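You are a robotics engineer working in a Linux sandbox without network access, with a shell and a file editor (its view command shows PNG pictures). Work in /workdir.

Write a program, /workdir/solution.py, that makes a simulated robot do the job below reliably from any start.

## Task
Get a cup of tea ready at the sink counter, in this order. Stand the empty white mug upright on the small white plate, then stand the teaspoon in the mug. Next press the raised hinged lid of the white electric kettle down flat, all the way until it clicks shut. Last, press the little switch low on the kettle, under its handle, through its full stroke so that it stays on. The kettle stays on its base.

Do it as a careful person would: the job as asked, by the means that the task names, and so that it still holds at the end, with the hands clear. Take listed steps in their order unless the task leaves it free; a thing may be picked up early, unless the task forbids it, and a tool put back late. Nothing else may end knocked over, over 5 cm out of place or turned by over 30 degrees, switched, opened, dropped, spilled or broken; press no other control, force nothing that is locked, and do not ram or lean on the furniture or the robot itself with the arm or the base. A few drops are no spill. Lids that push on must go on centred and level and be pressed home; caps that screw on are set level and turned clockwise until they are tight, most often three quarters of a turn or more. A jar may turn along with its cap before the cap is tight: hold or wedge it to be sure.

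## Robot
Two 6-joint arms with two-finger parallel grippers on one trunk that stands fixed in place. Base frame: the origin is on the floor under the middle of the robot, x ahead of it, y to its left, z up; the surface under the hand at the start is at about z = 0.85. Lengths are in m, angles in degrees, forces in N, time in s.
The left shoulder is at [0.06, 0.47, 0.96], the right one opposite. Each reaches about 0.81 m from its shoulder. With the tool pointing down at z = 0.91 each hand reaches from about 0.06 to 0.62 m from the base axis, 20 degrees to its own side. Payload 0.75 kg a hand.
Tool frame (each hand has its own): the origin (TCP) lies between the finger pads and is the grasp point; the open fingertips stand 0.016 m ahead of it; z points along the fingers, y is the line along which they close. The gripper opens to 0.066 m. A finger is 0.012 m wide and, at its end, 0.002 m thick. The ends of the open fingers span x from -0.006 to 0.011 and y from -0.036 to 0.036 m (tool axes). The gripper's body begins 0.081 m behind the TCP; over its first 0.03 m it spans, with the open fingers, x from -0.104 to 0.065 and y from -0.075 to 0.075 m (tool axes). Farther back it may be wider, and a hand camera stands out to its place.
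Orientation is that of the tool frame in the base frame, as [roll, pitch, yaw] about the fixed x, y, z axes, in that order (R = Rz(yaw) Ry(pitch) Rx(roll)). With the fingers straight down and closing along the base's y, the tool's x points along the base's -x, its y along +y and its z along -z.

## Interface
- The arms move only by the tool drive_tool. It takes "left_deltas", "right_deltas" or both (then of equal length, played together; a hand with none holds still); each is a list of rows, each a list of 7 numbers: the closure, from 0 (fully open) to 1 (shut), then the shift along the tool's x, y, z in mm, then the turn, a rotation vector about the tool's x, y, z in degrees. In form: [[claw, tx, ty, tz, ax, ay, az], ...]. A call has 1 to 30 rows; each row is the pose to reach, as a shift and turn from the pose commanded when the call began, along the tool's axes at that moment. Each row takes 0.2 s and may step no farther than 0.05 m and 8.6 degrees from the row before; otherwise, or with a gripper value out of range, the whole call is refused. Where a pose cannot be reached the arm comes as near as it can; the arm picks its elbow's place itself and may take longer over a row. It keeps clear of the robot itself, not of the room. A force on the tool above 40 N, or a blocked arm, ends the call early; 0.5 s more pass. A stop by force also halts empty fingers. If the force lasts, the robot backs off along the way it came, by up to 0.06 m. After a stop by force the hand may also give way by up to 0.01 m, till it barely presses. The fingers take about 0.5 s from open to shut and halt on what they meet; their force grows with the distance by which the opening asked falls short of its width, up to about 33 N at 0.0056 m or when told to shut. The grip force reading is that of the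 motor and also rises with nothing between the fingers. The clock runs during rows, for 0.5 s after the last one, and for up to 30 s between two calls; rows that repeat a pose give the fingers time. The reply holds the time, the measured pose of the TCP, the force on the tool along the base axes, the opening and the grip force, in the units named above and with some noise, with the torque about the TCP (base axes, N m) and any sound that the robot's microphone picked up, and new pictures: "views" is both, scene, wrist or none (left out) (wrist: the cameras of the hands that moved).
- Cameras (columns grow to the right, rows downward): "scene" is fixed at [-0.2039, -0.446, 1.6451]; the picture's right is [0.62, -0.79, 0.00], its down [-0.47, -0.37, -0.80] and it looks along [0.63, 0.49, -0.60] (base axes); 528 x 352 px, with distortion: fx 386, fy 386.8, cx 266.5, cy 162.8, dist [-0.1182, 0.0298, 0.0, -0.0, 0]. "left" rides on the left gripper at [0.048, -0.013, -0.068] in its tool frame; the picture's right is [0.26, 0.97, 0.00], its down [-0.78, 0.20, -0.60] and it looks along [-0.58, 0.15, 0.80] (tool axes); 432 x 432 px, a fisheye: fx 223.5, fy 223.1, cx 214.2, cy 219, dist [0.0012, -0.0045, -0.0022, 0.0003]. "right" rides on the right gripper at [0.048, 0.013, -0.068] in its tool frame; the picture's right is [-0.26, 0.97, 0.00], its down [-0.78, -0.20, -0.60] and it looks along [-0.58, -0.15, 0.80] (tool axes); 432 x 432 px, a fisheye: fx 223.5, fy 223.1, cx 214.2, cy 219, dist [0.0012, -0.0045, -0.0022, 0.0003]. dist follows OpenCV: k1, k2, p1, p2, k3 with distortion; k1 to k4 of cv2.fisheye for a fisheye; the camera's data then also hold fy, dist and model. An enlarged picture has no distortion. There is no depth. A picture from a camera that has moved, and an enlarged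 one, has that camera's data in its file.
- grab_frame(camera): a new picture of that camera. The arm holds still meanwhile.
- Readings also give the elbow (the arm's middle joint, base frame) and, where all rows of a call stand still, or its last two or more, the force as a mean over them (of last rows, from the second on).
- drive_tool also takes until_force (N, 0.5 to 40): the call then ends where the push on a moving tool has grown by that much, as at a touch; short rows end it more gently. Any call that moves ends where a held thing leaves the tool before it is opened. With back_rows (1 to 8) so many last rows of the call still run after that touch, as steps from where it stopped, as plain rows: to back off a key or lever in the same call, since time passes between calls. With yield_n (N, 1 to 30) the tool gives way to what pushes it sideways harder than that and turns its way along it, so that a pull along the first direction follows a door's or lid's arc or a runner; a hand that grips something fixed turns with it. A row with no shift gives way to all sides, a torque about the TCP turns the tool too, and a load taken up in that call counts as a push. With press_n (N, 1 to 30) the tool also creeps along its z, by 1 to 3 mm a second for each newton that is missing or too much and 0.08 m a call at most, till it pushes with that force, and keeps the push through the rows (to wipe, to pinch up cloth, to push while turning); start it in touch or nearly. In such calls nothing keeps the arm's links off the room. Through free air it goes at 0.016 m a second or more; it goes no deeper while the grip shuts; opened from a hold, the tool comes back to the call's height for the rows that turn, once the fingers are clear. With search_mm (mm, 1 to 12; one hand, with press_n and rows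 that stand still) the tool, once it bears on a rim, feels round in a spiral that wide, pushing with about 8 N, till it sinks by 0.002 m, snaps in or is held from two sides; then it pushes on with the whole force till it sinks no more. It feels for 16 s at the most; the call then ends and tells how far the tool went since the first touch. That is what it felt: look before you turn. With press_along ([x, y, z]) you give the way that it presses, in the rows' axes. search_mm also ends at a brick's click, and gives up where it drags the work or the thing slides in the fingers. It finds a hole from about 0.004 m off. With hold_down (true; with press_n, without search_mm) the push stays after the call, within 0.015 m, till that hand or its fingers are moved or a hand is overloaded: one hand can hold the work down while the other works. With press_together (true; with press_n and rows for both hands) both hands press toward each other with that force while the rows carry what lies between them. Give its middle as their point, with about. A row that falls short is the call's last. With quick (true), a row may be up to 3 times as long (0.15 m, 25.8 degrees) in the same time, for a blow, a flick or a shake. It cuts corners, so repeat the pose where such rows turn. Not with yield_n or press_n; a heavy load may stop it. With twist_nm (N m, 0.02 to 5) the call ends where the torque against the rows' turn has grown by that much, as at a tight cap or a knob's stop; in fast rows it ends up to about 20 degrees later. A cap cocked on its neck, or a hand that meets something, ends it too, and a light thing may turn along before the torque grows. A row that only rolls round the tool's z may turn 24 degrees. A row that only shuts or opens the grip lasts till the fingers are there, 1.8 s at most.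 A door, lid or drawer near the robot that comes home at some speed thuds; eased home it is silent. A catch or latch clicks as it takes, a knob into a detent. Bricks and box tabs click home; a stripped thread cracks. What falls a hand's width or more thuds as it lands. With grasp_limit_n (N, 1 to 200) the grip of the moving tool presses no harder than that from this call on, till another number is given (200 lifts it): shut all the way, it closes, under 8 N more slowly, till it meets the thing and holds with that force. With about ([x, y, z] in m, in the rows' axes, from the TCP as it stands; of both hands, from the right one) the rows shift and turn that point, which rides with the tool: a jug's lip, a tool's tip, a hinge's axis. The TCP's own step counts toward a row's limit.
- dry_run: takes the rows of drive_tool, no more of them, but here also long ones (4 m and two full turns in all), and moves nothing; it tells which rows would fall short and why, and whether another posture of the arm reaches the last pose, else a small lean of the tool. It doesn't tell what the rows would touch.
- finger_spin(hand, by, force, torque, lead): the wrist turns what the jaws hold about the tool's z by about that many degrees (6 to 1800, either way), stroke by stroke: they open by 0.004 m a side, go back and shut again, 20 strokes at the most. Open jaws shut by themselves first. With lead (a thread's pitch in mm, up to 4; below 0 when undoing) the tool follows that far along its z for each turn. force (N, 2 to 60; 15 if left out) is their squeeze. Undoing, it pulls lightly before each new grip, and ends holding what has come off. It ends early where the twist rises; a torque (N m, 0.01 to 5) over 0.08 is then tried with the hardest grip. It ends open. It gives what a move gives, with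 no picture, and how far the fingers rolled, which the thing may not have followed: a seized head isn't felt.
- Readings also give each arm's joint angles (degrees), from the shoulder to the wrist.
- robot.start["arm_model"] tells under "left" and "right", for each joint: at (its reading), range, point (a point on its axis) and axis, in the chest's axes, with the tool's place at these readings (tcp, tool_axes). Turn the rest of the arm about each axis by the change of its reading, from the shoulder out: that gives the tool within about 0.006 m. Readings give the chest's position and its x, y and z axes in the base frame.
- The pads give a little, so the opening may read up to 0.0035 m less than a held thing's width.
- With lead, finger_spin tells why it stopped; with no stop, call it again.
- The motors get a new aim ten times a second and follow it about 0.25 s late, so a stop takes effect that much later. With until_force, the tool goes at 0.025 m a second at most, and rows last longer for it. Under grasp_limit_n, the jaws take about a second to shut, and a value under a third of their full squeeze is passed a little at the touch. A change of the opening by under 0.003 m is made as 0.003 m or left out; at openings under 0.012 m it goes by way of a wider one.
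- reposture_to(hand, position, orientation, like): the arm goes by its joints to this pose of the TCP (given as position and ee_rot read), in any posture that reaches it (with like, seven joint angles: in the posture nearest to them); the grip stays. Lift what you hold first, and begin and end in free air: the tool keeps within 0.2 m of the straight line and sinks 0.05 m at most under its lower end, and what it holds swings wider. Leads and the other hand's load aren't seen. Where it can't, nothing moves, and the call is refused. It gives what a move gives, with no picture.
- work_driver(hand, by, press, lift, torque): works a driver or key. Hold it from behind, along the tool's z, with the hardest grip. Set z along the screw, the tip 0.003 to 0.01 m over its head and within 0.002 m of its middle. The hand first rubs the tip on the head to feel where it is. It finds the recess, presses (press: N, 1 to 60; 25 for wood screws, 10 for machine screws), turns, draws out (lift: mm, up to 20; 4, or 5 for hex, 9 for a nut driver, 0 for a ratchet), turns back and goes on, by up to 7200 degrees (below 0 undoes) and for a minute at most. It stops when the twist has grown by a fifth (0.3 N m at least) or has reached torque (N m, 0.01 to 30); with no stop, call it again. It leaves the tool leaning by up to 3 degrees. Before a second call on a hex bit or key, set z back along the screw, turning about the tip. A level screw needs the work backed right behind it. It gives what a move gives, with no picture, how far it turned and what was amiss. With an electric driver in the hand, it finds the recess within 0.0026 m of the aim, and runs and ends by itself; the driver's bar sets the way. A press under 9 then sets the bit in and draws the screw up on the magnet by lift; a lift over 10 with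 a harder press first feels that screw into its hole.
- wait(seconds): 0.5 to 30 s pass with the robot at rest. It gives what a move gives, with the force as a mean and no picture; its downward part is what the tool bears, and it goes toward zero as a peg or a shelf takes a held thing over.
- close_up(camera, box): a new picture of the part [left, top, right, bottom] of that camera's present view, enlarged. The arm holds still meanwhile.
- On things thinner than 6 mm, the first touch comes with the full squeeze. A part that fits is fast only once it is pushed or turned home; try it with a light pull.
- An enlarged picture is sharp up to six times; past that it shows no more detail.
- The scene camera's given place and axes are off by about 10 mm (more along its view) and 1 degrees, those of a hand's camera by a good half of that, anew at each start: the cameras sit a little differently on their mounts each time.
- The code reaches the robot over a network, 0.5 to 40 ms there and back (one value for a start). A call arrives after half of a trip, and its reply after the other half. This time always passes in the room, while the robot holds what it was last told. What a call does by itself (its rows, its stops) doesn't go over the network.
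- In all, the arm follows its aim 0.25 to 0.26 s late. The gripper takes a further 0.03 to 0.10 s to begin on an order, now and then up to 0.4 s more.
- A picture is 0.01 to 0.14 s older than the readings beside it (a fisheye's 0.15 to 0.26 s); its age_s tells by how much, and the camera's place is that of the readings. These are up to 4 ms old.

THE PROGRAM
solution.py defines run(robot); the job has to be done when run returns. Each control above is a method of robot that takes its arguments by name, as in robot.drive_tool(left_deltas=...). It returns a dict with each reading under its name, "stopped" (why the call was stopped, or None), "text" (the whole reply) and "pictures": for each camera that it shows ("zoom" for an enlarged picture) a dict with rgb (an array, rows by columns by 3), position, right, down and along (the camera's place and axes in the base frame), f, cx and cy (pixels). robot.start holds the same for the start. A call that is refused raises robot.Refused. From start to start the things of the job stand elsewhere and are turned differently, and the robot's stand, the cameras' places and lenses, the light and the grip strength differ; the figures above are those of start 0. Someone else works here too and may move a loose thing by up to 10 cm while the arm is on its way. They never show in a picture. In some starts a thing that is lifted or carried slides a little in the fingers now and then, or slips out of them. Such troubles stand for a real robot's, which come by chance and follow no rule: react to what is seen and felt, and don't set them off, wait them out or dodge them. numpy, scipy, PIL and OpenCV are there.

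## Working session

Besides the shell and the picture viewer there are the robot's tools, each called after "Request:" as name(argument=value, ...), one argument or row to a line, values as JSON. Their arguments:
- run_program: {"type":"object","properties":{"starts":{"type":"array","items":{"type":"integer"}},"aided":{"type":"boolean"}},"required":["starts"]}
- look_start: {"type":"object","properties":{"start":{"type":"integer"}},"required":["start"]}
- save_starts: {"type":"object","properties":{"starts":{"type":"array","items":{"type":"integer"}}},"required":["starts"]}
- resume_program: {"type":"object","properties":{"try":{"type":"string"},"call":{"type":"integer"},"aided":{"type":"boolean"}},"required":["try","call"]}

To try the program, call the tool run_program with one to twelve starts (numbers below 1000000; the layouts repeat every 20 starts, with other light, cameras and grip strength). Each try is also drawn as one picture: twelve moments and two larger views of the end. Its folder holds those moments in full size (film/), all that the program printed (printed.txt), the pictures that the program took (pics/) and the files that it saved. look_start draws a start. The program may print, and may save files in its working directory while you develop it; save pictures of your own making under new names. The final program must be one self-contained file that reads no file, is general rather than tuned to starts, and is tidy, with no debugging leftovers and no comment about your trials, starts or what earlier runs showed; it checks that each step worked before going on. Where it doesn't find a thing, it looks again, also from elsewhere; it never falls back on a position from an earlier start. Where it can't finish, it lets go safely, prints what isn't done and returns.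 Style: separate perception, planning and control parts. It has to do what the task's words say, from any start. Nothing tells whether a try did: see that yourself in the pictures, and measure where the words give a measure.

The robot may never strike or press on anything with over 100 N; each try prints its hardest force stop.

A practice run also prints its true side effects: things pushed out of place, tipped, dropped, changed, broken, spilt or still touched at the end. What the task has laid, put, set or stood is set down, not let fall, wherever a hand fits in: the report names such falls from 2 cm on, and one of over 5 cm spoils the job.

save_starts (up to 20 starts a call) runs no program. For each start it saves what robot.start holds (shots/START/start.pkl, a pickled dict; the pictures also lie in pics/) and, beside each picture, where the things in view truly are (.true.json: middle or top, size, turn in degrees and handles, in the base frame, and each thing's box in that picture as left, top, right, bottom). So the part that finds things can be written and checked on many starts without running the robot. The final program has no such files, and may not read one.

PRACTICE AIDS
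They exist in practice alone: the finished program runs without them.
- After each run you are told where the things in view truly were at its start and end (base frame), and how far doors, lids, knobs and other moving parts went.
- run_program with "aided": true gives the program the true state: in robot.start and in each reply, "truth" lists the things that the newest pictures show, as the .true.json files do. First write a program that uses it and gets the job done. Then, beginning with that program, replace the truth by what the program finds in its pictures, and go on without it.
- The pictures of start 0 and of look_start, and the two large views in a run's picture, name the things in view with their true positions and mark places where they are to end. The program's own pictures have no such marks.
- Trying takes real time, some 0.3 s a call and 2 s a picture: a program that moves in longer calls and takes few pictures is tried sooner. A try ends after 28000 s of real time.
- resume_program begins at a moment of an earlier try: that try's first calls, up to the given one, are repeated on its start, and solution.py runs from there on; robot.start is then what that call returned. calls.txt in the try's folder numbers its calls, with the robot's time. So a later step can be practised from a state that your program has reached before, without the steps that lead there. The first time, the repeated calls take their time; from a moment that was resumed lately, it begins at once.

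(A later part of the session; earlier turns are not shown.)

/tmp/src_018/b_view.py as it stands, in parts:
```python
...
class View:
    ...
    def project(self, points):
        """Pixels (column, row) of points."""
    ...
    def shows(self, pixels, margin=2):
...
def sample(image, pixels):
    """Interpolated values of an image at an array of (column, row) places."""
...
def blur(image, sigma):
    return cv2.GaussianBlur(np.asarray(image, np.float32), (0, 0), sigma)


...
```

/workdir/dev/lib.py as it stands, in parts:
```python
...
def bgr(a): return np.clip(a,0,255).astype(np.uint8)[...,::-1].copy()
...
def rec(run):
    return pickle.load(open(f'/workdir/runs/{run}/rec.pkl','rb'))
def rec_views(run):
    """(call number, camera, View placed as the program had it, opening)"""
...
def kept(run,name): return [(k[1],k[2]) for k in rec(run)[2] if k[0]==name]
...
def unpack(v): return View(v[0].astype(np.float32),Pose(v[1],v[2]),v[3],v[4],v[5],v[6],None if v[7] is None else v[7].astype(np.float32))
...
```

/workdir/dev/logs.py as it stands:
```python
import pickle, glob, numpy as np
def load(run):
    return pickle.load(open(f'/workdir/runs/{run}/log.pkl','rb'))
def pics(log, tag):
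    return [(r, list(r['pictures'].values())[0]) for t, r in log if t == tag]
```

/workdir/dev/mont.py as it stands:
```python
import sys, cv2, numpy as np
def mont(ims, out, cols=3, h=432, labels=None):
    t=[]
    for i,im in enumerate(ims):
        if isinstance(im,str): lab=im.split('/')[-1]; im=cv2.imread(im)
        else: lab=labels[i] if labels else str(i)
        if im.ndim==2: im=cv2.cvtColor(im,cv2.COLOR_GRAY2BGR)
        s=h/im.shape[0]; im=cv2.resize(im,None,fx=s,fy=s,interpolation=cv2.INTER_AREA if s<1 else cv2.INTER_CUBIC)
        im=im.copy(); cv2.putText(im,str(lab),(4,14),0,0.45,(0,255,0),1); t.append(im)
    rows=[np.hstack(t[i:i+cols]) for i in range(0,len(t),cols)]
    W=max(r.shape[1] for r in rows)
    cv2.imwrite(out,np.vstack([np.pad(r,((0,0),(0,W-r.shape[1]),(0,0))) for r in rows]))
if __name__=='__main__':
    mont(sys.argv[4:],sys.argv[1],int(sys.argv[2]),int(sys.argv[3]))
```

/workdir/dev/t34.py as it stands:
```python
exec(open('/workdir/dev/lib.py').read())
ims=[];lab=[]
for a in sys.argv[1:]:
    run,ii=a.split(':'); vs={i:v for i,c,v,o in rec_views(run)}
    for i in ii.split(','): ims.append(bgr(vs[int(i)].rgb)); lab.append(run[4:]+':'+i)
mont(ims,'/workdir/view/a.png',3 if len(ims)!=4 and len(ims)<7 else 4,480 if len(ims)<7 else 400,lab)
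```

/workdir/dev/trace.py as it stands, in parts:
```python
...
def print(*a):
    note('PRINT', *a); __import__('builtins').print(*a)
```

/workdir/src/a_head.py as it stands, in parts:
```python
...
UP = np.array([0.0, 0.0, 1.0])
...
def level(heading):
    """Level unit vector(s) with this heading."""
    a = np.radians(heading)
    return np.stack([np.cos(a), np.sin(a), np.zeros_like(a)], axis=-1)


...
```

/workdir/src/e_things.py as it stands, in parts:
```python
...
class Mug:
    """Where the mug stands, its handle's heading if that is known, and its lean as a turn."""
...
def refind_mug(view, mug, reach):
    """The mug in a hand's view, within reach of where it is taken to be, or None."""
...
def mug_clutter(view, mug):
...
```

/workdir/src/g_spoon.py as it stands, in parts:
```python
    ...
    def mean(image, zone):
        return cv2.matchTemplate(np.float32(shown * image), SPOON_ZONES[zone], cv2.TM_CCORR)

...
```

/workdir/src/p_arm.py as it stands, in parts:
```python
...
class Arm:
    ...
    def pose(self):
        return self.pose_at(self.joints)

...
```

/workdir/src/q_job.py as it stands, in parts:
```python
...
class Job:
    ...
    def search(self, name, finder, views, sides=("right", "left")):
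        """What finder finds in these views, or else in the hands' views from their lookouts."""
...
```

```bash
cd /workdir && grep -H "mug_clutter" runs/024_*/notes.txt | cut -c1-100; cat src/e_things.py src/k_scene.py
```

```text
runs/024_start101/notes.txt:[151] mug_clutter 0.701
runs/024_start101/notes.txt:[218] mug_clutter 0.735
runs/024_start102/notes.txt:[210] mug_clutter 1.22
runs/024_start102/notes.txt:[270] mug_clutter 1.22
runs/024_start103/notes.txt:[145] mug_clutter 0.679
runs/024_start103/notes.txt:[215] mug_clutter 0.68
runs/024_start104/notes.txt:[141] mug_clutter 0.541
runs/024_start104/notes.txt:[207] mug_clutter 0.35
runs/024_start105/notes.txt:[153] mug_clutter 0.523
runs/024_start105/notes.txt:[221] mug_clutter 0.502
runs/024_start106/notes.txt:[144] mug_clutter 0.596
runs/024_start106/notes.txt:[206] mug_clutter 0.572
runs/024_start107/notes.txt:[140] mug_clutter 0.607
runs/024_start107/notes.txt:[214] mug_clutter 0.546
runs/024_start108/notes.txt:[162] mug_clutter 0.756
runs/024_start108/notes.txt:[227] mug_clutter 0.734
runs/024_start109/notes.txt:[138] mug_clutter 1.42
runs/024_start109/notes.txt:[208] mug_clutter 1.35
runs/024_start110/notes.txt:[214] mug_clutter 0.94
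runs/024_start110/notes.txt:[280] mug_clutter 1.07
# ======================================================================================
# Perception: mug and plate, by the edge between their white enamel and their dark rim
# ======================================================================================

MUG_RADIUS, MUG_HEIGHT, MUG_FLOOR = 0.039, 0.078, 0.006
MUG_HANDLE = [(0.044, 0.066), (0.058, 0.066), (0.069, 0.058), (0.072, 0.044), (0.069, 0.031),
              (0.057, 0.023), (0.044, 0.021)]
PLATE_RADIUS, PLATE_HEIGHT, PLATE_FLOOR = 0.080, 0.020, 0.006
PLATE_PROFILE = ([0.048, 0.078, 0.081, 0.082], [PLATE_FLOOR, PLATE_HEIGHT, PLATE_HEIGHT, 0.0])
UPRIGHT = (0.0, 0.0, 0.0)


@dataclass(frozen=True)
class Rim:
    """The circle where a thing's white ends, and its height above the thing's foot."""
    radius: float
    height: float


MUG_RIM = Rim(0.0391, 0.0775)
PLATE_RIM = Rim(0.0785, 0.0180)


def search_rim(views, rim, grid, foot_z, lean=UPRIGHT):
    """The pose of the rim with this lean that shows most clearly on the grid."""
    z = foot_z + rim.height
    points = grid.points(z)
    plane = Pose(points.mean(axis=(0, 1)), turn(lean))
    points = plane.apply(points - plane.p)
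    colours, shown = rectify(views, points)
    shown = cv2.erode(shown.astype(np.uint8), np.ones((7, 7)))
    dx, dy = np.gradient(blur(np.log(colours[..., :2].mean(axis=2) + 15), 0.0008 / grid.cell))
    edge = np.hypot(dx, dy)
    gain = shown * np.minimum(edge / (80 * grid.cell), 1) / np.maximum(edge, 1e-6)
    radius = rim.radius / grid.cell
    half = int(radius + 5)
    i, j = np.mgrid[-half:half + 1, -half:half + 1]
    r = np.maximum(np.hypot(i, j), 1e-6)
    ring = np.exp(-0.5 * ((r - radius) * grid.cell / 0.0008)**2)
    ring /= ring.sum()
    score = -sum(cv2.filter2D(d * gain, -1, (ring * k / r).astype(np.float32),
                              borderType=cv2.BORDER_CONSTANT) for d, k in ((dx, i), (dy, j)))
    middle = points[np.unravel_index(score.argmax(), score.shape)]
    return Pose(views[0].along_sight(middle, z), plane.R)


def fit_rim(view, rim, guess, slack, reach=0.003):
    """The rim's pose in one view, and the share of its part in view that agrees.

    slack tells how far (x, y, z in m, then tilt in degrees) it may well lie off the guess.
    """
    outline = Outline.circle(rim.radius)
    grey = blur(view.rgb[..., :2].mean(axis=2), 0.6)
    scale = np.r_[slack, slack[3]]
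    size = view.pixel_size(guess.p)
    step = np.zeros(5)

    def pose_at(x):
        return guess.nudged(np.r_[x, 0])

    for width in (reach, reach / 2, reach / 3):
        pixels, normals = outline.placed(pose_at(step)).in_view(view)
        edges, drop = steepest_rise(-grey, pixels, normals, max(2.0, width / size))
        usable = view.shows(edges, 3) & (drop > 0.25 * (sample(grey, edges) + 15))

        def misfit(x):
            off = ((view.project(pose_at(x).apply(outline.points)) - edges) * normals).sum(axis=1)
            return np.r_[damped(off[usable] * size / 0.0004), x / scale]

        step = least_squares(misfit, step, x_scale=[0.001] * 3 + [1] * 2).x
    close = np.abs(misfit(step)[:-5]) < damped(max(3.0, 0.7 * size / 0.0004))
    return pose_at(step), close.sum() / max(view.shows(pixels, 3).sum(), 0.5 * len(pixels))


def refind_rim(view, rim, guess):
    """The pose of a rim that may have shifted and tipped from the guess, or None."""
    slack = [0.01, 0.01, 0.01, 12.0]
    pose, share = fit_rim(view, rim, guess, slack, 0.004)
    if share < 0.85:
        starts = [guess.nudged(np.array([x, y, z, 0, 0, 0])) for x, y, z in
                  product((-0.008, 0, 0.008), (-0.008, 0, 0.008), (0, -0.012))]
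        pose, share = max((fit_rim(view, rim, start, slack, 0.006) for start in starts),
                          key=lambda fit: fit[1])
    return pose if share > 0.6 else None


def fit_standing_rim(view, rim, guess):
    """Where an upright rim at the guess's height stands, and the share of it that was seen."""
    sight = guess.p - view.pose.p
    pose, share = fit_rim(view, rim, guess, [0.008, 0.008, 0.008, 1.0])
    middle = view.along_sight(pose.p, guess.p[2])
    fits = np.linalg.norm(middle - pose.p) < 0.004 + 0.03 * np.linalg.norm(sight)
    return middle, share * (fits and angle_between(pose.R[:, 2], UP) < 8)


def find_rim(views, rim, grid, foot_z=COUNTER_Z, least=0.7):
    """Where the foot of the upright thing with this rim stands, or None."""
    guess = search_rim(views, rim, grid, foot_z)
    middle, share = max((fit_standing_rim(view, rim, guess) for view in views),
                        key=lambda fit: fit[1])
    return middle - rim.height * UP if share >= least else None


@dataclass(frozen=True)
class Mug:
    """Where the mug stands, its handle's heading if that is known, and its lean as a turn."""
    foot: np.ndarray
    handle: float = None
    lean: tuple = UPRIGHT

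    @staticmethod
    def under(rim):
        """The mug whose rim has this pose."""
        return Mug(rim.apply(-MUG_RIM.height * UP), None, tuple(turn_of(rim.R) * [1, 1, 0]))

    def frame(self, height=MUG_RIM.height, heading=0.0):
        axes = turn(self.lean) @ turn(heading * UP)
        return Pose(self.foot + height * axes[:, 2], axes)

    @property
    def rim(self):
        return self.frame().p


def handle_evidence(view, mug):
    """How clearly the mug's handle shows at each heading, in steps of 5."""
    colour = np.log(view.rgb + 15)
    cream = blur(1.5 * colour[..., :2].mean(axis=2) - colour[..., 2], 0.7)
    evidence = []
    for heading in range(0, 360, 5):
        foot = mug.frame(0.0, heading)
        eye = foot.inverse().apply(view.pose.p)
        edges = Outline.tube(MUG_HANDLE, 0.0055, eye, 16)
        free = ~overlaps_body(edges.points, eye, [0.043, 0.043], [0.0, MUG_HEIGHT])
        free &= view.shows(view.project(foot.apply(edges.points)))
        gain = contrast(cream, view, edges.placed(foot), 0.003)
        evidence.append((free * np.clip(gain / 0.15, -1, 1)).sum() / max(free.sum(), 14))
    return np.array(evidence)


def with_handle(views, mug):
    evidence = np.max([handle_evidence(view, mug) for view in views], axis=0)
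    return replace(mug, handle=5.0 * evidence.argmax()) if evidence.max() > 0.52 else mug


def find_mug(views, grid, foot_z=COUNTER_Z, least=0.7):
    """The mug that stands upright on the grid, or None."""
    foot = find_rim(views, MUG_RIM, grid, foot_z, least)
    return None if foot is None else with_handle(views, Mug(foot))


def find_leaning_mug(views, plate):
    """The mug that leans on the plate's rim, towards the middle or away from it, or None.

    A rim looks alike in two poses; the more upright one is taken."""
    fits = []
    for x, y, out in product(range(-27, 28, 6), range(-27, 28, 6), (-0.03, 0.125)):
        grid = Grid.around(plate + out * unit([y, -x, 0]), 0.11, 0.00125)
        guess = search_rim(views, MUG_RIM, grid, COUNTER_Z + 0.008, (x, y, 0))
        fits += [fit_rim(view, MUG_RIM, guess, [0.006, 0.006, 0.006, 8.0]) for view in views
                 if view.shows(view.project(guess.p))]
    rim, share = max(fits, key=lambda fit: fit[1] - angle_between(fit[0].R[:, 2], UP) / 300,
                     default=(None, 0.0))
    return with_handle(views, Mug.under(rim)) if share > 0.82 else None


def refind_mug(view, mug, reach):
    """The mug in a hand's view, within reach of where it is taken to be, or None."""
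    if mug.lean == UPRIGHT:
        seen = find_mug([view], Grid.around(mug.foot, reach + 0.05), mug.foot[2],
                        0.7 if reach > 0.02 else 0.5)
    else:
        rim = refind_rim(view, MUG_RIM, mug.frame())
        seen = rim and with_handle([view], Mug.under(rim))
    return seen if seen and level_distance(seen.rim, mug.rim) < reach else None


def mug_is_empty(view, mug):
    """Whether the mug's inside, seen from straight above, has no edges but round ones."""
    return mug_clutter(view, mug) < 0.4


def mug_clutter(view, mug):
    around = level(np.arange(0, 360, 2))
    points = mug.rim + np.arange(0.004, 0.033, 0.0005)[:, None, None] * around
    colours = blur(np.log(view.rgb + 15), 0.8)
    ahead, behind = (sample(colours, view.project(points + step * np.cross(UP, around)))
                     for step in (0.001, -0.001))
    return float(np.percentile(np.linalg.norm(ahead - behind, axis=-1), 97))


# ======================================================================================
# Perception: the fixed camera
# ======================================================================================


def box_around(place, reach, height=0.0):
    return np.array([place + [x, y, z] for x in (-reach, reach) for y in (-reach, reach)
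                     for z in (0.0, height)])


class SceneCamera:
    def __init__(self, robot):
        self.robot = robot
        self.view = View.of(robot.start["pictures"]["scene"])
        self.given_pose = self.view.pose

    def picture(self):
        return View.of(self.robot.grab_frame(camera="scene")["pictures"]["scene"]).at(self.view.pose)

    def close_up(self, points):
        """An enlarged view that holds these points."""
        pixels = self.view.project(points)
        low = np.clip(pixels.min(axis=0), 0, self.view.size - 20)
        high = np.clip(pixels.max(axis=0), low + 20, self.view.size)
        reply = self.robot.close_up(camera="scene", box=[int(v) for v in (*low, *high)])
        return View.of(reply["pictures"]["zoom"]).at(self.view.pose)

    def tiles(self):
        """Close-ups that cover the counter between them."""
        return [self.close_up(box_around(MAP_MIDDLE + [0, y, 0], 0.16)) for y in (-0.27, 0, 0.25)]

    def map_counter(self, tiles, hand_views):
        """Puts this camera's pose right by the hands' views and gives the map of the tiles."""
        for _ in range(2):
            counter = CounterMap([tile.at(self.view.pose) for tile in tiles])
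            pairs = [(counter.locate(view), view.pose) for view in hand_views]
            pairs = [pair for pair in pairs if pair[0] is not None]
            if pairs:
                self.view = self.view.at(level_scene(self.view.pose, self.given_pose, *zip(*pairs)))
        return CounterMap([tile.at(self.view.pose) for tile in tiles])
```

```bash
cd /workdir && cat > dev/t81.py <<'E'
exec(open('/workdir/dev/lib.py').read())
for run in sys.argv[1:]:
    s,log,k=rec(run)
    print(run,[(i,r['time'],r['heard']) for i,(n,kw,r) in enumerate(log,1) if r.get('heard')],'end',[r['time'] for n,kw,r in log if 'time' in r][-1])
E
python dev/t81.py $(ls runs | grep -E "^(024|019|017|013)"); python - <<'E'
exec(open('/workdir/dev/lib.py').read())
s,log,k=rec('024_start104')
for i in (183,184,191,226,227,228): print(i,log[i-1][0],str(log[i-1][2].get('text'))[:600].replace('\n',' | '))
E
rm -f view/a.png; python dev/t34.py 024_start104:141,207 024_start105:153,221 024_start107:140 024_start109:138
```

```text
013_start20 [(168, 247.5, 'click'), (197, 282.6, 'click')] end 316.4
013_start26 [(155, 229.1, 'click'), (180, 260.1, 'click')] end 293.4
013_start33 [(147, 224.7, 'click'), (168, 252.3, 'click')] end 285.9
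013_start34 [] end 198.8
013_start36 [(171, 246.4, 'click'), (203, 284.6, 'click')] end 317.9
013_start37 [(228, 341.9, 'click'), (262, 381.6, 'click')] end 414.8
013_start38 [(154, 230.0, 'click'), (181, 263.4, 'click')] end 296.1
013_start9 [(156, 233.8, 'click'), (184, 268.0, 'click')] end 300.7
017_start34 [(160, 236.1, 'click'), (184, 266.2, 'click')] end 299.8
017_start908 [(161, 235.1, 'click'), (187, 266.6, 'click')] end 299.3
017_start916 [] end 274.0
017_start928 [] end 303.3
017_start938 [(170, 254.9, 'click'), (194, 284.5, 'click')] end 317.2
017_start950 [] end 267.1
019_start14 [(236, 363.7, 'click'), (263, 396.8, 'click')] end 453.7
019_start17 [(298, 430.6, 'click'), (329, 466.8, 'click')] end 522.5
019_start902 [(329, 480.6, 'click'), (358, 515.6, 'click')] end 571.5
019_start916 [(219, 340.6, 'click'), (249, 377.4, 'click')] end 419.1
019_start928 [(221, 341.6, 'click'), (247, 373.2, 'click')] end 420.9
019_start950 [(338, 506.7, 'click'), (359, 533.8, 'click')] end 589.5
024_start101 [(169, 250.5, 'click'), (195, 283.1, 'click')] end 338.7
024_start102 [(224, 325.2, 'click'), (247, 354.4, 'click')] end 409.4
024_start103 [(168, 256.5, 'click'), (193, 287.5, 'click')] end 340.0
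024_start104 [(161, 235.2, 'click'), (183, 262.8, 'click'), (227, 386.2, 'click')] end 1357.2
024_start105 [(174, 248.8, 'click'), (200, 281.9, 'click')] end 332.3
024_start106 [(160, 238.5, 'click'), (182, 266.8, 'click')] end 323.0
024_start107 [(170, 242.6, 'click'), (193, 271.5, 'click')] end 323.7
024_start108 [(179, 261.3, 'click'), (203, 292.4, 'click')] end 349.8
024_start109 [(162, 239.3, 'click'), (187, 270.7, 'click')] end 321.1
024_start110 [(234, 339.1, 'click'), (257, 367.9, 'click')] end 423.5
183 drive_tool time: 262.8 | left_position: [0.3091, 0.4684, 1.1642] | left_ee_rot: [-178.2, -1.1, 178.1] | left_wrist_force: [-0.4, 0.8, 0.8] | left_wrist_torque: [0.02, 0.0, 0.02] | left_gripper_width: 0.0302 | left_grip_force: 0.0 | left_joint angles: [-1.0, -16.8, 0.0, 87.5, 1.8, 110.6, -2.3] | left_elbow: [0.0301, 0.469, 1.2641] | right_position: [0.5954, -0.2088, 0.9002] | right_ee_rot: [172.6, 61.1, -134.5] | right_wrist_force: [0.6, -1.2, 4.2] | right_wrist_torque: [0.23, 0.07, 0.24] | right_gripper_width: 0.0 | right_grip_force: 17.7 | right_joint angles: [15.5, 32.7, 0.0, 95.2, 94.6, 33.2, -112.3] | right_elbow: [0.2639, -0.413, 
184 drive_tool time: 263.5 | left_position: [0.3091, 0.4684, 1.1642] | left_ee_rot: [-178.2, -1.1, 178.1] | left_wrist_force: [0.4, -0.1, -0.1] | left_mean force: [0.1, -0.31, 0.06] | left_wrist_torque: [0.01, 0.0, 0.02] | left_gripper_width: 0.0302 | left_grip_force: 0.0 | left_joint angles: [-1.0, -16.8, 0.0, 87.5, 1.8, 110.6, -2.3] | left_elbow: [0.0301, 0.469, 1.2641] | right_position: [0.5953, -0.2088, 0.8998] | right_ee_rot: [172.6, 61.1, -134.5] | right_wrist_force: [-0.3, -0.7, 3.7] | right_mean force: [0.49, -1.02, 4.77] | right_wrist_torque: [0.23, 0.03, 0.2] | right_gripper_width: 0.0 | right_grip_force: 17.1 | right_joint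 angles:
191 grab_frame taken
226 grab_frame taken
227 drive_tool time: 386.2 | left_position: [0.3044, 0.47, 1.1617] | left_ee_rot: [-178.6, -0.4, 179.1] | left_wrist_force: [-0.2, -0.4, 1.7] | left_mean force: [-0.46, -0.65, 1.07] | left_wrist_torque: [0.05, 0.07, 0.07] | left_gripper_width: 0.066 | left_grip_force: 0.0 | left_joint angles: [-1.1, -18.3, 0.0, 89.2, 1.4, 109.6, -1.5] | left_elbow: [0.023, 0.4692, 1.2639] | right_position: [0.4121, -0.3334, 0.9867] | right_ee_rot: [-178.0, -13.4, -3.7] | right_wrist_force: [-3.1, -1.4, 2.6] | right_mean force: [-2.55, -0.88, 2.06] | right_wrist_torque: [-0.1, 0.03, -0.02] | right_gripper_width: 0.0659 | right_grip_force: 0.1 | right_joint an
228 drive_tool time: 388.3 | left_position: [0.3044, 0.4701, 1.1616] | left_ee_rot: [-178.6, -0.4, 179.1] | left_wrist_force: [-0.7, -0.4, 0.8] | left_wrist_torque: [0.09, 0.07, -0.01] | left_gripper_width: 0.066 | left_grip_force: 0.0 | left_joint angles: [-1.1, -18.3, 0.0, 89.2, 1.4, 109.6, -1.5] | left_elbow: [0.023, 0.4692, 1.2639] | right_position: [0.2563, -0.3086, 0.9914] | right_ee_rot: [-177.6, -13.4, 12.9] | right_wrist_force: [11.2, 8.8, 2.0] | right_wrist_torque: [0.27, -0.19, 0.03] | right_gripper_width: 0.0659 | right_grip_force: 0.0 | right_joint angles: [43.0, -26.9, 0.0, 130.2, -5.1, 63.9, -148.5] | right_elbow: [-0.0011, 
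```

View /workdir/view/a.png

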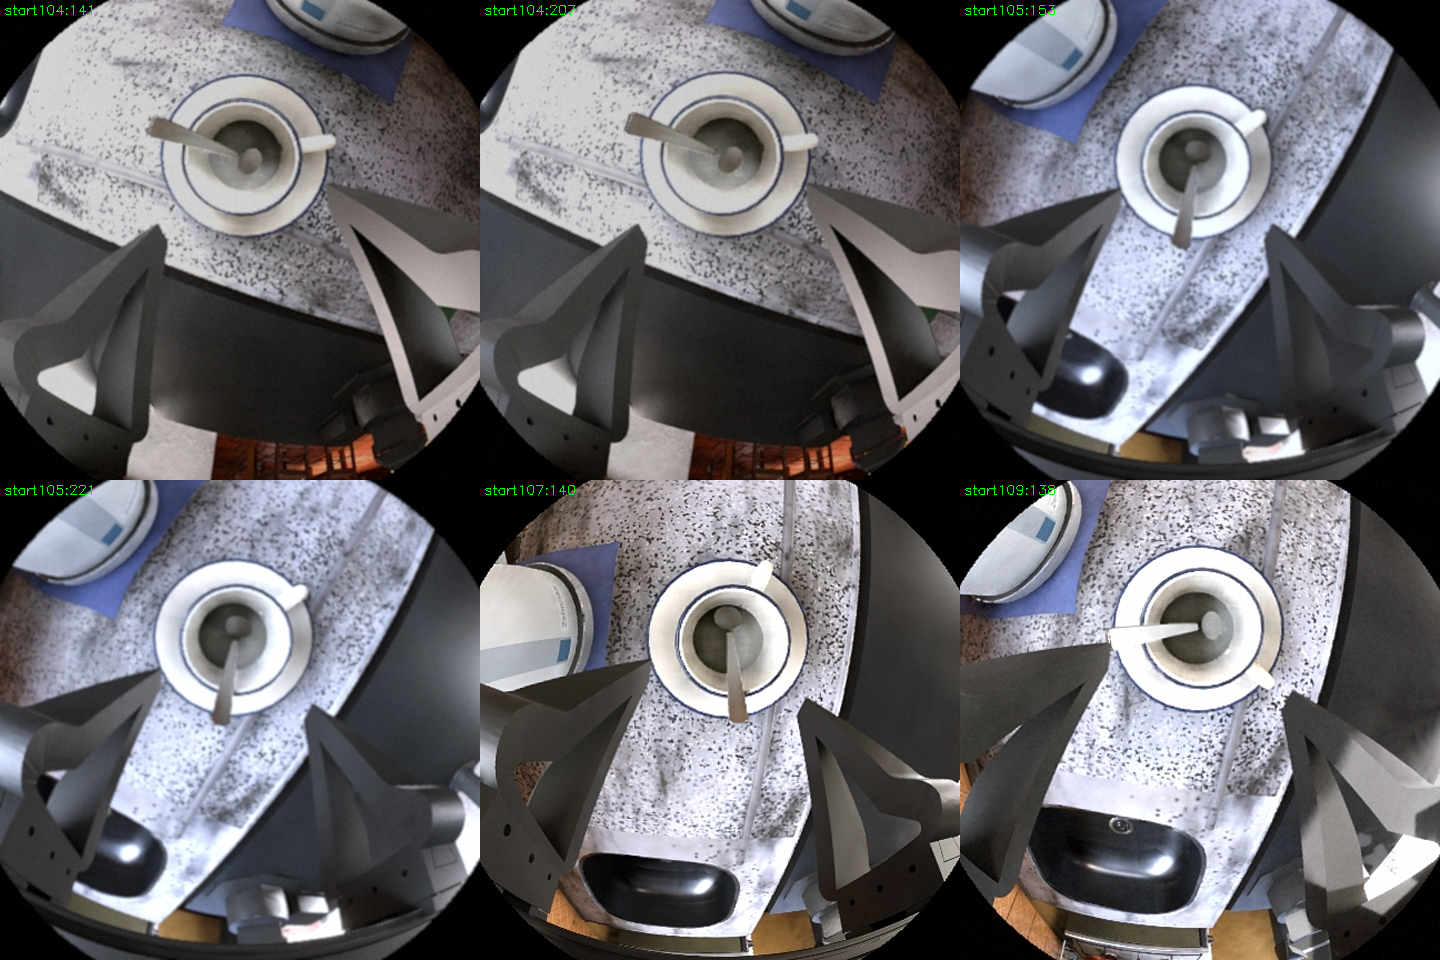

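```bash
cd /workdir && cat > dev/t82.py <<'E'
exec(open('/workdir/dev/lib.py').read())
import os,re
C=[]
for run in sorted(os.listdir('runs')):
    if run<'018' or not os.path.exists(f'runs/{run}/rec.pkl'): continue
    K=kept(run,'inmug')
    if not K: continue
    V={i:v for i,c,v,o in rec_views(run) if c!='scene'}
    for c,(foot,out) in K[:6]:
        v=V[c]; C.append((run,c,(v.rgb.astype(np.uint8),v.pose.p,v.pose.R,v.f,v.centre if hasattr(v,'centre') else None),v,foot,out))
pickle.dump([(r,c,tuple([v.rgb.astype(np.uint8),v.pose.p,v.pose.R]+[getattr(v,f) for f in list(v.__dataclass_fields__)[2:]]),foot,out) for r,c,_,v,foot,out in C],open('dev/inmug.pkl','wb'))
print(len(C),[(r[4:],c,o) for r,c,_,_,_,o in C])
E
python dev/t82.py; sed -n 1,110p src/b_view.py
```

```text
# ======================================================================================
# Perception: pictures
# ======================================================================================

FISHEYE_FIELD = 60.0


@dataclass(frozen=True)
class View:
    """A picture, its lens, the camera's pose (x right, y down, z along the view) and a mask
    of the part that the hand's own fingers hide."""
    rgb: np.ndarray
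    pose: Pose
    focal: np.ndarray
    centre: np.ndarray
    model: str
    dist: np.ndarray
    hidden: np.ndarray = None

    @staticmethod
    def of(picture):
        axes = np.column_stack([picture["right"], picture["down"], picture["along"]])
        pose = Pose(np.array(picture["position"], float), Rotation.from_matrix(axes).as_matrix())
        return View(np.asarray(picture["rgb"], np.float32), pose,
                    np.array([picture["f"], picture.get("fy", picture["f"])]),
                    np.array([picture["cx"], picture["cy"]]), picture.get("model", "plain"),
                    np.asarray(picture.get("dist", np.zeros(4)), float))

    @property
    def size(self):
        return np.array(self.rgb.shape[1::-1])

    @property
    def grey(self):
        return self.rgb.mean(axis=2)

    def at(self, pose):
        return replace(self, pose=pose)

    def _stretch(self, r):
        k = self.dist
        if self.model == "fisheye":
            return 1 + k[0] * r**2 + k[1] * r**4 + k[2] * r**6 + k[3] * r**8
        r = np.minimum(r, 1.5)
        return 1 + k[0] * r**2 + k[1] * r**4

    def project(self, points):
        """Pixels (column, row) of points."""
        q = (np.asarray(points) - self.pose.p) @ self.pose.R
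        off = np.maximum(np.hypot(q[..., 0], q[..., 1]), 1e-9)
        if self.model == "fisheye":
            r = np.minimum(np.arctan2(off, q[..., 2]), 1.6)
        else:
            r = off / np.maximum(q[..., 2], 1e-6)
        return self.centre + self.focal * q[..., :2] * (r * self._stretch(r) / off)[..., None]

    def rays(self, pixels):
        q = (np.asarray(pixels) - self.centre) / self.focal
        seen = np.maximum(np.linalg.norm(q, axis=-1), 1e-9)
        r = seen
        for _ in range(8):
            r = seen / self._stretch(r)
        off = r if self.model == "fisheye" else np.arctan(r)
        local = np.concatenate([q * (np.sin(off) / seen)[..., None], np.cos(off)[..., None]], -1)
        return local @ self.pose.R.T

    def on_level(self, pixels, z=COUNTER_Z):
        """Where the rays of these pixels meet the level plane at height z."""
        rays = self.rays(pixels)
        return self.pose.p + rays * ((z - self.pose.p[2]) / rays[..., 2])[..., None]

    def along_sight(self, point, z):
        """The place at height z on the line of sight through a point."""
        sight = point - self.pose.p
        return point + sight * (z - point[2]) / sight[2]

    def shows(self, pixels, margin=2):
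        inside = ((pixels >= margin) & (pixels <= self.size - 1 - margin)).all(axis=-1)
        if self.model == "fisheye":
            off = np.linalg.norm((pixels - self.centre) / self.focal, axis=-1)
            inside &= off < np.radians(FISHEYE_FIELD)
        if self.hidden is not None:
            inside &= sample(self.hidden, pixels) < 0.5
        return inside

    def pixel_size(self, point):
        return float(np.linalg.norm(point - self.pose.p) / self.focal[0])


def sample(image, pixels):
    """Interpolated values of an image at an array of (column, row) places."""
    pixels = np.asarray(pixels, np.float32)
    flat = pixels.reshape(-1, 2)
    grid = np.zeros((-(-len(flat) // 1024) * 1024, 2), np.float32)
    grid[:len(flat)] = flat
    values = cv2.remap(image, grid.reshape(-1, 1024, 2), None, cv2.INTER_LINEAR,
                       borderMode=cv2.BORDER_REPLICATE)
    return values.reshape(len(grid), -1)[:len(flat)].reshape(pixels.shape[:-1] + image.shape[2:])


def blur(image, sigma):
    return cv2.GaussianBlur(np.asarray(image, np.float32), (0, 0), sigma)


def masked_blur(image, mask, sigma):
    return blur(image * mask, sigma) / np.maximum(blur(mask, sigma), 1e-3)


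def damped(misfits):
    """Misfits, made so that a least-squares fit pays little heed to the large ones."""Traceback (most recent call last):
  File "/workdir/dev/t82.py", line 10, in <module>
    v=V[c]; C.append((run,c,(v.rgb.astype(np.uint8),v.pose.p,v.pose.R,v.f,v.centre if hasattr(v,'centre') else None),v,foot,out))
                                                                      ^^^
AttributeError: 'View' object has no attribute 'f'. Did you mean: 'of'?
```

```bash
cd /workdir && cat > dev/t82.py <<'E'
exec(open('/workdir/dev/lib.py').read())
import os,re
def pack(v): return (v.rgb.astype(np.uint8),v.pose.p,v.pose.R,v.focal,v.centre,v.model,v.dist,None if v.hidden is None else v.hidden.astype(np.uint8))
C=[]
for run in sorted(os.listdir('runs')):
    if run<'013' or not os.path.exists(f'runs/{run}/rec.pkl') or not os.path.exists(f'runs/{run}/notes.txt'): continue
    K=kept(run,'inmug')
    V={i:v for i,c,v,o in rec_views(run) if c!='scene'}
    for c,(foot,out) in K[:4]: C.append((run,c,'look',pack(V[c]),foot,out))
    # hover views over the empty mug
    lines=open(f'runs/{run}/notes.txt').read().split('\n'); n=0
    for k,l in enumerate(lines):
        if 'plan_mug_onto_plate' in l and n<1:
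            for l2 in lines[k+1:k+5]:
                m=re.match(r'\[(\d+)\] find_mug Mug\[([-\d.]+), ([-\d.]+), ([-\d.]+)\]',l2)
                if m and int(m[1]) in V: C.append((run,int(m[1]),'hover',pack(V[int(m[1])]),np.array([float(m[j]) for j in (2,3,4)])/1000,False)); n+=1; break
pickle.dump(C,open('dev/inmug.pkl','wb'))
print(len(C),[(r[4:],c,o) for r,c,k,_,_,o in C if k=='look'])
E
python dev/t82.py
cat > dev/t83.py <<'E'
exec(open('/workdir/dev/lib.py').read())
C=pickle.load(open('dev/inmug.pkl','rb')); rows=[]
sel=[c for c in C if c[2]==sys.argv[1]][int(sys.argv[2]):int(sys.argv[3])]
for run,c,k,v,foot,out in sel:
    v=unpack(v); mug=Mug(foot); around=level(np.arange(0,360,1.0))
    pts=mug.rim+np.arange(0.015,0.056,0.0006)[:,None,None]*around
    im=bgr(sample(v.rgb,v.project(pts))); cv2.putText(im,f'{run[:3]}{run[9:]}:{c} {out}',(0,10),0,0.4,(0,255,0)); rows.append(im)
while len(rows)%4: rows.append(0*rows[0])
cv2.imwrite('view/a.png',np.vstack([np.hstack(rows[i:i+4]) for i in range(0,len(rows),4)]))
E
rm -f view/a.png; python dev/t83.py look 0 60
```

```text
91 [('start902', 160, True), ('start916', 105, True), ('start916', 408, True), ('start928', 102, True), ('start14', 104, False), ('start14', 209, True), ('start14', 286, True), ('start17', 163, False), ('start17', 273, True), ('start17', 352, True), ('start902', 201, False), ('start902', 310, True), ('start902', 382, True), ('start916', 104, False), ('start916', 204, True), ('start916', 266, True), ('start928', 98, False), ('start928', 205, True), ('start928', 270, True), ('start950', 206, False), ('start950', 315, True), ('start950', 382, True), ('start7', 102, False), ('start902', 188, False), ('start916', 106, False), ('start7', 94, False), ('start902', 158, False), ('start916', 106, False), ('start101',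 151, True), ('start101', 218, True), ('start102', 210, True), ('start102', 270, True), ('start103', 145, True), ('start103', 215, True), ('start104', 141, True), ('start104', 207, False), ('start105', 153, True), ('start105', 221, True), ('start106', 144, True), ('start106', 206, True), ('start107', 140, True), ('start107', 214, True), ('start108', 162, True), ('start108', 227, True), ('start109', 138, True), ('start109', 208, True), ('start110', 214, True), ('start110', 280, True)]
```

View /workdir/view/a.png

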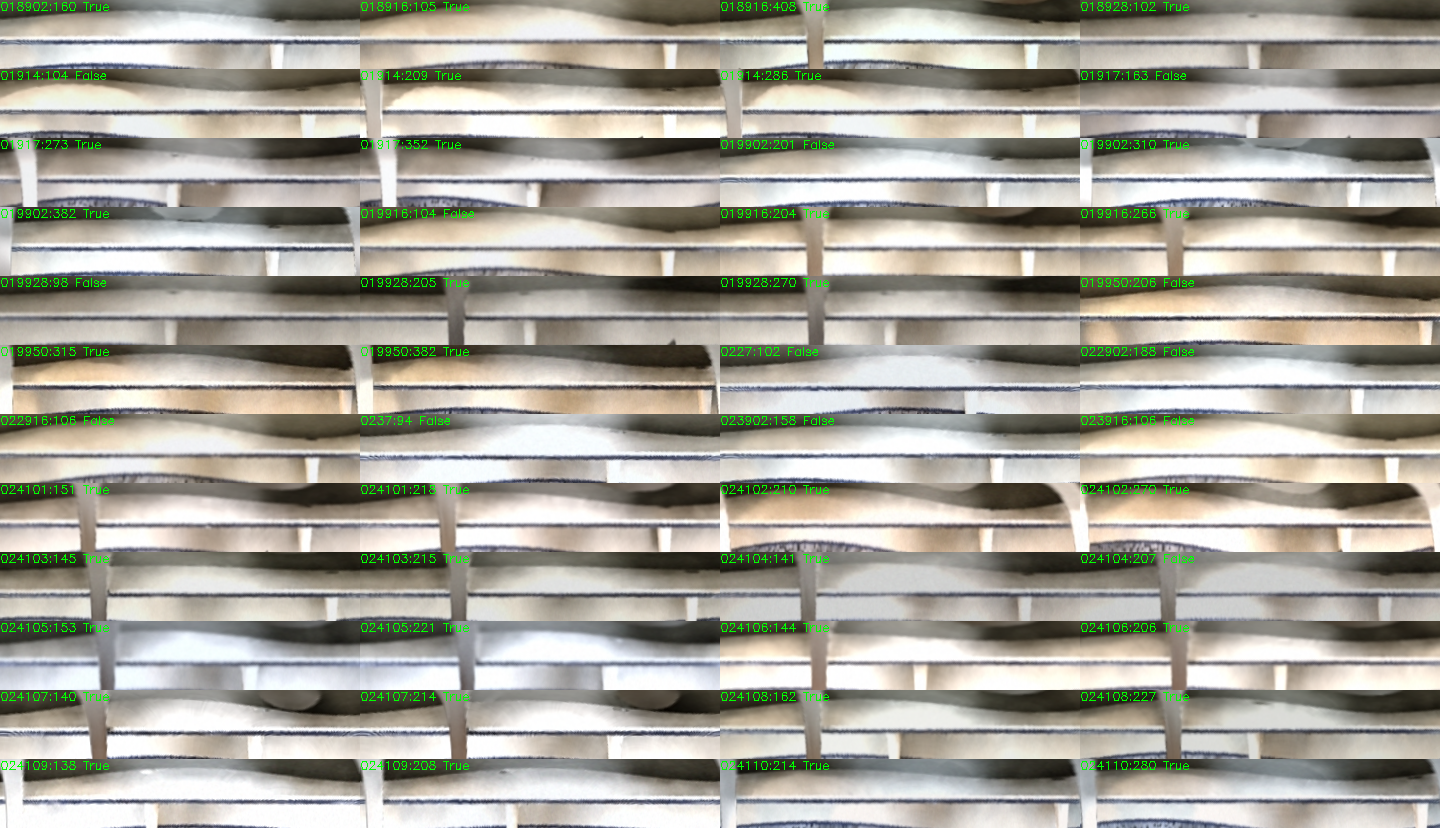

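```bash
cd /workdir && cat > dev/t84.py <<'E'
exec(open('/workdir/dev/lib.py').read())
def rim_gap(view, mug):
    points = mug.rim + np.arange(0.035, 0.046, 0.0005)[:, None, None] * level(np.arange(0, 360, 2))
    grey = sample(np.log(view.rgb[..., :2].mean(axis=2) + 15), view.project(points))
    grey = ndimage.uniform_filter1d(grey, 4, axis=1, mode="wrap")
    line = (np.minimum(grey[:-10], grey[10:]) - grey[5:-5]).max(axis=0)
    ok = view.shows(view.project(points)).all(axis=0)
    return line[ok].min() / np.median(line), np.median(line), ok.mean()
C=pickle.load(open('dev/inmug.pkl','rb'))
R={}
for run,c,k,v,foot,out in C:
    if run.startswith('018') and c<200: out=False
    if run=='024_start104': out=k=='look'
    v=unpack(v); m=refind_mug(v,Mug(foot),0.02) or Mug(foot)
    R.setdefault((k,out),[]).append((*np.round(rim_gap(v,m),2),round(mug_clutter(v,m),2),run[:3]+run[9:]))
for k,L in R.items():
    L.sort(); print(k,len(L)); print('  ',[tuple(map(str,x)) for x in L[:6]]); print('  ',[tuple(map(str,x)) for x in L[-4:]])
E
python dev/t84.py
```

```text
('hover', False) 43
   [('-0.53', '0.34', '0.91', '0.21', '024108'), ('-0.51', '0.35', '0.84', '0.25', '024104'), ('-0.44', '0.59', '0.81', '0.5', '017938'), ('-0.34', '0.56', '0.8', '0.38', '01338'), ('-0.13', '0.7', '1.0', '0.21', '023916'), ('-0.06', '0.54', '0.87', '0.32', '017908')]
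   [('0.46', '0.85', '0.91', '0.28', '019950'), ('0.52', '0.68', '0.83', '0.29', '01334'), ('0.57', '0.69', '0.81', '0.28', '01914'), ('0.59', '0.6', '0.83', '0.36', '024110')]
('look', False) 15
   [('0.15', '0.66', '1.0', '0.18', '018928'), ('0.17', '0.63', '1.0', '0.2', '019916'), ('0.17', '0.79', '1.0', '0.23', '01917'), ('0.23', '0.63', '1.0', '0.22', '018916'), ('0.27', '0.63', '1.0', '0.22', '022916'), ('0.32', '0.58', '1.0', '0.22', '023916')]
   [('0.43', '0.85', '1.0', '0.27', '0237'), ('0.47', '0.91', '1.0', '0.21', '019902'), ('0.52', '0.86', '1.0', '0.17', '01914'), ('0.53', '0.88', '1.0', '0.2', '018902')]
('look', True) 33
   [('-0.09', '0.89', '1.0', '1.07', '024110'), ('-0.06', '0.5', '1.0', '0.5', '024105'), ('-0.05', '0.48', '1.0', '0.52', '024105'), ('-0.05', '0.62', '1.0', '0.63', '019928'), ('-0.05', '0.9', '1.0', '0.94', '024110'), ('-0.04', '0.59', '1.0', '0.35', '024104')]
   [('0.0', '0.88', '1.0', '1.42', '024109'), ('-0.0', '0.89', '1.0', '0.98', '01914'), ('0.0', '0.94', '1.0', '1.11', '019902'), ('-0.0', '1.04', '1.0', '1.28', '019950')]
```

```bash
cd /workdir && cat > dev/t84.py <<'E'
exec(open('/workdir/dev/lib.py').read())
def variants(view, mug):
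    points = mug.rim + np.arange(0.034, 0.0475, 0.0005)[:, None, None] * level(np.arange(0, 360, 2))
    col = sample(np.log(view.rgb + 15), view.project(points))
    col = ndimage.uniform_filter1d(col, 5, axis=1, mode="wrap")
    out=[]
    for g in (col[...,0], 2*col[...,0]-col[...,2], col[...,0]-col[...,2]):
        for w in (11,15):
            line = (ndimage.grey_closing(g,size=(w,1))-g)[7:-7].max(axis=0)
            out.append(line.min()/np.median(line))
    return out
C=pickle.load(open('dev/inmug.pkl','rb'))
R={}
for run,c,k,v,foot,out in C:
    if k!='look': continue
    if run.startswith('018') and c<200: out=False
    if run=='024_start104': out=k=='look'
    v=unpack(v); m=refind_mug(v,Mug(foot),0.02) or Mug(foot)
    R.setdefault(out,[]).append(variants(v,m))
for k,L in R.items():
    L=np.sort(np.array(L),axis=0); print(k,len(L)); print(L[:3].round(2) if not k else L[-3:].round(2))
E
python dev/t84.py
```

```text
False 15
[[0.27 0.31 0.41 0.44 0.   0.  ]
 [0.28 0.39 0.43 0.52 0.   0.  ]
 [0.32 0.4  0.48 0.52 0.   0.  ]]
True 33
[[0.   0.   0.01 0.01 0.04 0.04]
 [0.01 0.01 0.01 0.01 0.06 0.05]
 [0.01 0.01 0.01 0.01 0.07 0.07]]
```

```bash
cd /workdir && python - <<'E'
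import glob,re,numpy as np
for f in sorted(glob.glob('runs/0[12]*/notes.txt')):
    if f[5:8] not in ('010','011','012','013','017','019','024'): continue
    phase='survey'; last=None; out=[]
    for l in open(f):
        m=re.search(r'> (stand_spoon_in_mug|shut_lid|switch_on)',l)
        if m and phase!='switch_on': phase=m[1]
        if 'held P' in l: last=None
        m=re.search(r'find_mug Mug\[([-\d.]+), ([-\d.]+)',l)
        if m:
            p=np.array([float(m[1]),float(m[2])])
            if last is not None and np.linalg.norm(p-last)>12: out.append((phase,int(np.linalg.norm(p-last))))
            last=p
    if out: print(f[5:-10],out)
E
grep -n "Beginning\|Not done" runs/024_*/printed.txt | grep -v start104; for s in 102 110; do grep -E "plan_mug|pick " runs/024_start$s/notes.txt | cut -c1-150; done
```

```text
010_start15 [('survey', 94)]
010_start19 [('survey', 93)]
010_start8 [('survey', 79)]
012_start19 [('survey', 83)]
017_start928 [('survey', 64)]
017_start938 [('survey', 60)]
019_start902 [('survey', 59)]
019_start950 [('survey', 50)]
[26] plan_mug_onto_plate Move left tilt 18 y+1 top -61 -77 m0.88
[83] plan_mug_onto_plate Move right tilt 18 y+1 top 38 24 m0.88
[147] pick right at 103 skew 0 pitch 0 [6.0, 25.0, 93.0, 0.0, 62.0, -90.0] aside None
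[26] plan_mug_onto_plate Move left tilt 18 y-1 top -12 -36 m0.88
[86] plan_mug_onto_plate Move right tilt 18 y+1 top 39 28 m0.88
[145] pick right at 103 skew -24 pitch 0 [25.0, 37.0, 73.0, 0.0, 71.0, -153.0] aside None
```

```bash
cd /workdir && cat > dev/t85.py <<'E'
exec(open('/workdir/dev/lib.py').read())
def measures(view, mug):
    radii=np.arange(0.010, 0.0475, 0.0005)
    points = mug.rim + radii[:, None, None] * level(np.arange(0, 360, 2))
    col = sample(np.log(view.rgb + 15), view.project(points))
    white = ndimage.uniform_filter1d(2*col[...,0]-col[...,2], 5, axis=1, mode="wrap")[radii>0.0339]
    line = (ndimage.grey_closing(white,size=(15,1))-white)[7:-7].max(axis=0)
    gap=ndimage.uniform_filter1d(line,3,mode='wrap').argmin()
    colours=blur(np.log(view.rgb+15),0.8)
    def inner(h):
        # straight edges that run inwards from the gap
        best=[]
        for sw in range(-30,31,3):
            d=level(h+sw); n=np.cross(UP,d)
            P=mug.rim+0.040*level(h)-np.arange(0.008,0.030,0.0005)[:,None,None]*d+np.arange(-0.009,0.0091,0.0005)[:,None]*n
            S=sample(colours,view.project(P)); E=np.linalg.norm(S[:,4:]-S[:,:-4],axis=-1)
            E=np.median(E,axis=0)
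            best.append(E.max())
        return max(best)
    return line.min()/np.median(line), inner, 2*gap
C=pickle.load(open('dev/inmug.pkl','rb'))
R={}
for run,c,k,v,foot,out in C:
    if k!='look': continue
    if run.startswith('018') and c<200: out=False
    if run=='024_start104': out=k=='look'
    v=unpack(v); m=refind_mug(v,Mug(foot),0.02) or Mug(foot)
    g,inner,h=measures(v,m)
    R.setdefault(out,[]).append((inner(h),) if out else (np.median([inner(h) for h in range(0,360,15)]),max(inner(h) for h in range(0,360,15))))
for k,L in R.items(): print(k,np.sort(np.array(L),axis=0).T.round(2))
E
python dev/t85.py; rm -f view/a.png; python - <<'E'
exec(open('/workdir/dev/lib.py').read())
ims=[];lab=[]
for run,a,b in (('023_start7',170,193),('023_start902',175,400)):
    L=[(i,c,v) for i,c,v,o in rec_views(run) if a<=i<=b]
    print(run,[(i,c) for i,c,v in L])
E
```

```text
False [[0.21 0.21 0.22 0.22 0.23 0.24 0.24 0.24 0.25 0.25 0.25 0.26 0.26 0.3  0.38]
 [0.33 0.33 0.33 0.36 0.36 0.39 0.42 0.43 0.52 0.54 0.6  0.62 0.65 0.71 0.74]]
True [[0.58 0.8  0.83 0.84 0.84 0.88 0.89 0.95 0.96 0.98 1.   1.03 1.03 1.09 1.14 1.15 1.16 1.18 1.24 1.3  1.5  1.5  1.57 1.59 1.6  1.6  1.63 1.7  1.71 1.77 1.79 1.79 1.88]]
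023_start7 [(174, 'scene'), (175, 'scene'), (176, 'scene'), (184, 'right'), (188, 'right'), (192, 'right')]
023_start902 [(187, 'right'), (197, 'scene'), (198, 'scene'), (199, 'scene'), (208, 'right'), (213, 'right'), (218, 'right'), (224, 'right'), (233, 'left'), (241, 'left')]
```

```bash
cd /workdir && rm -f view/a.png; python dev/t34.py 023_start7:175,184 023_start902:198,218,224,233; grep TRUTH runs/023_start902/notes.txt | tail -2
```

```text
[199] TRUTH teaspoon [0.299, -0.161, 0.903] 146.0 126 [0.85, 0.955]
[199] TRUTH small enamel plate [0.355, -0.184, 0.859] 158.0 0 [0.85, 0.869]
```

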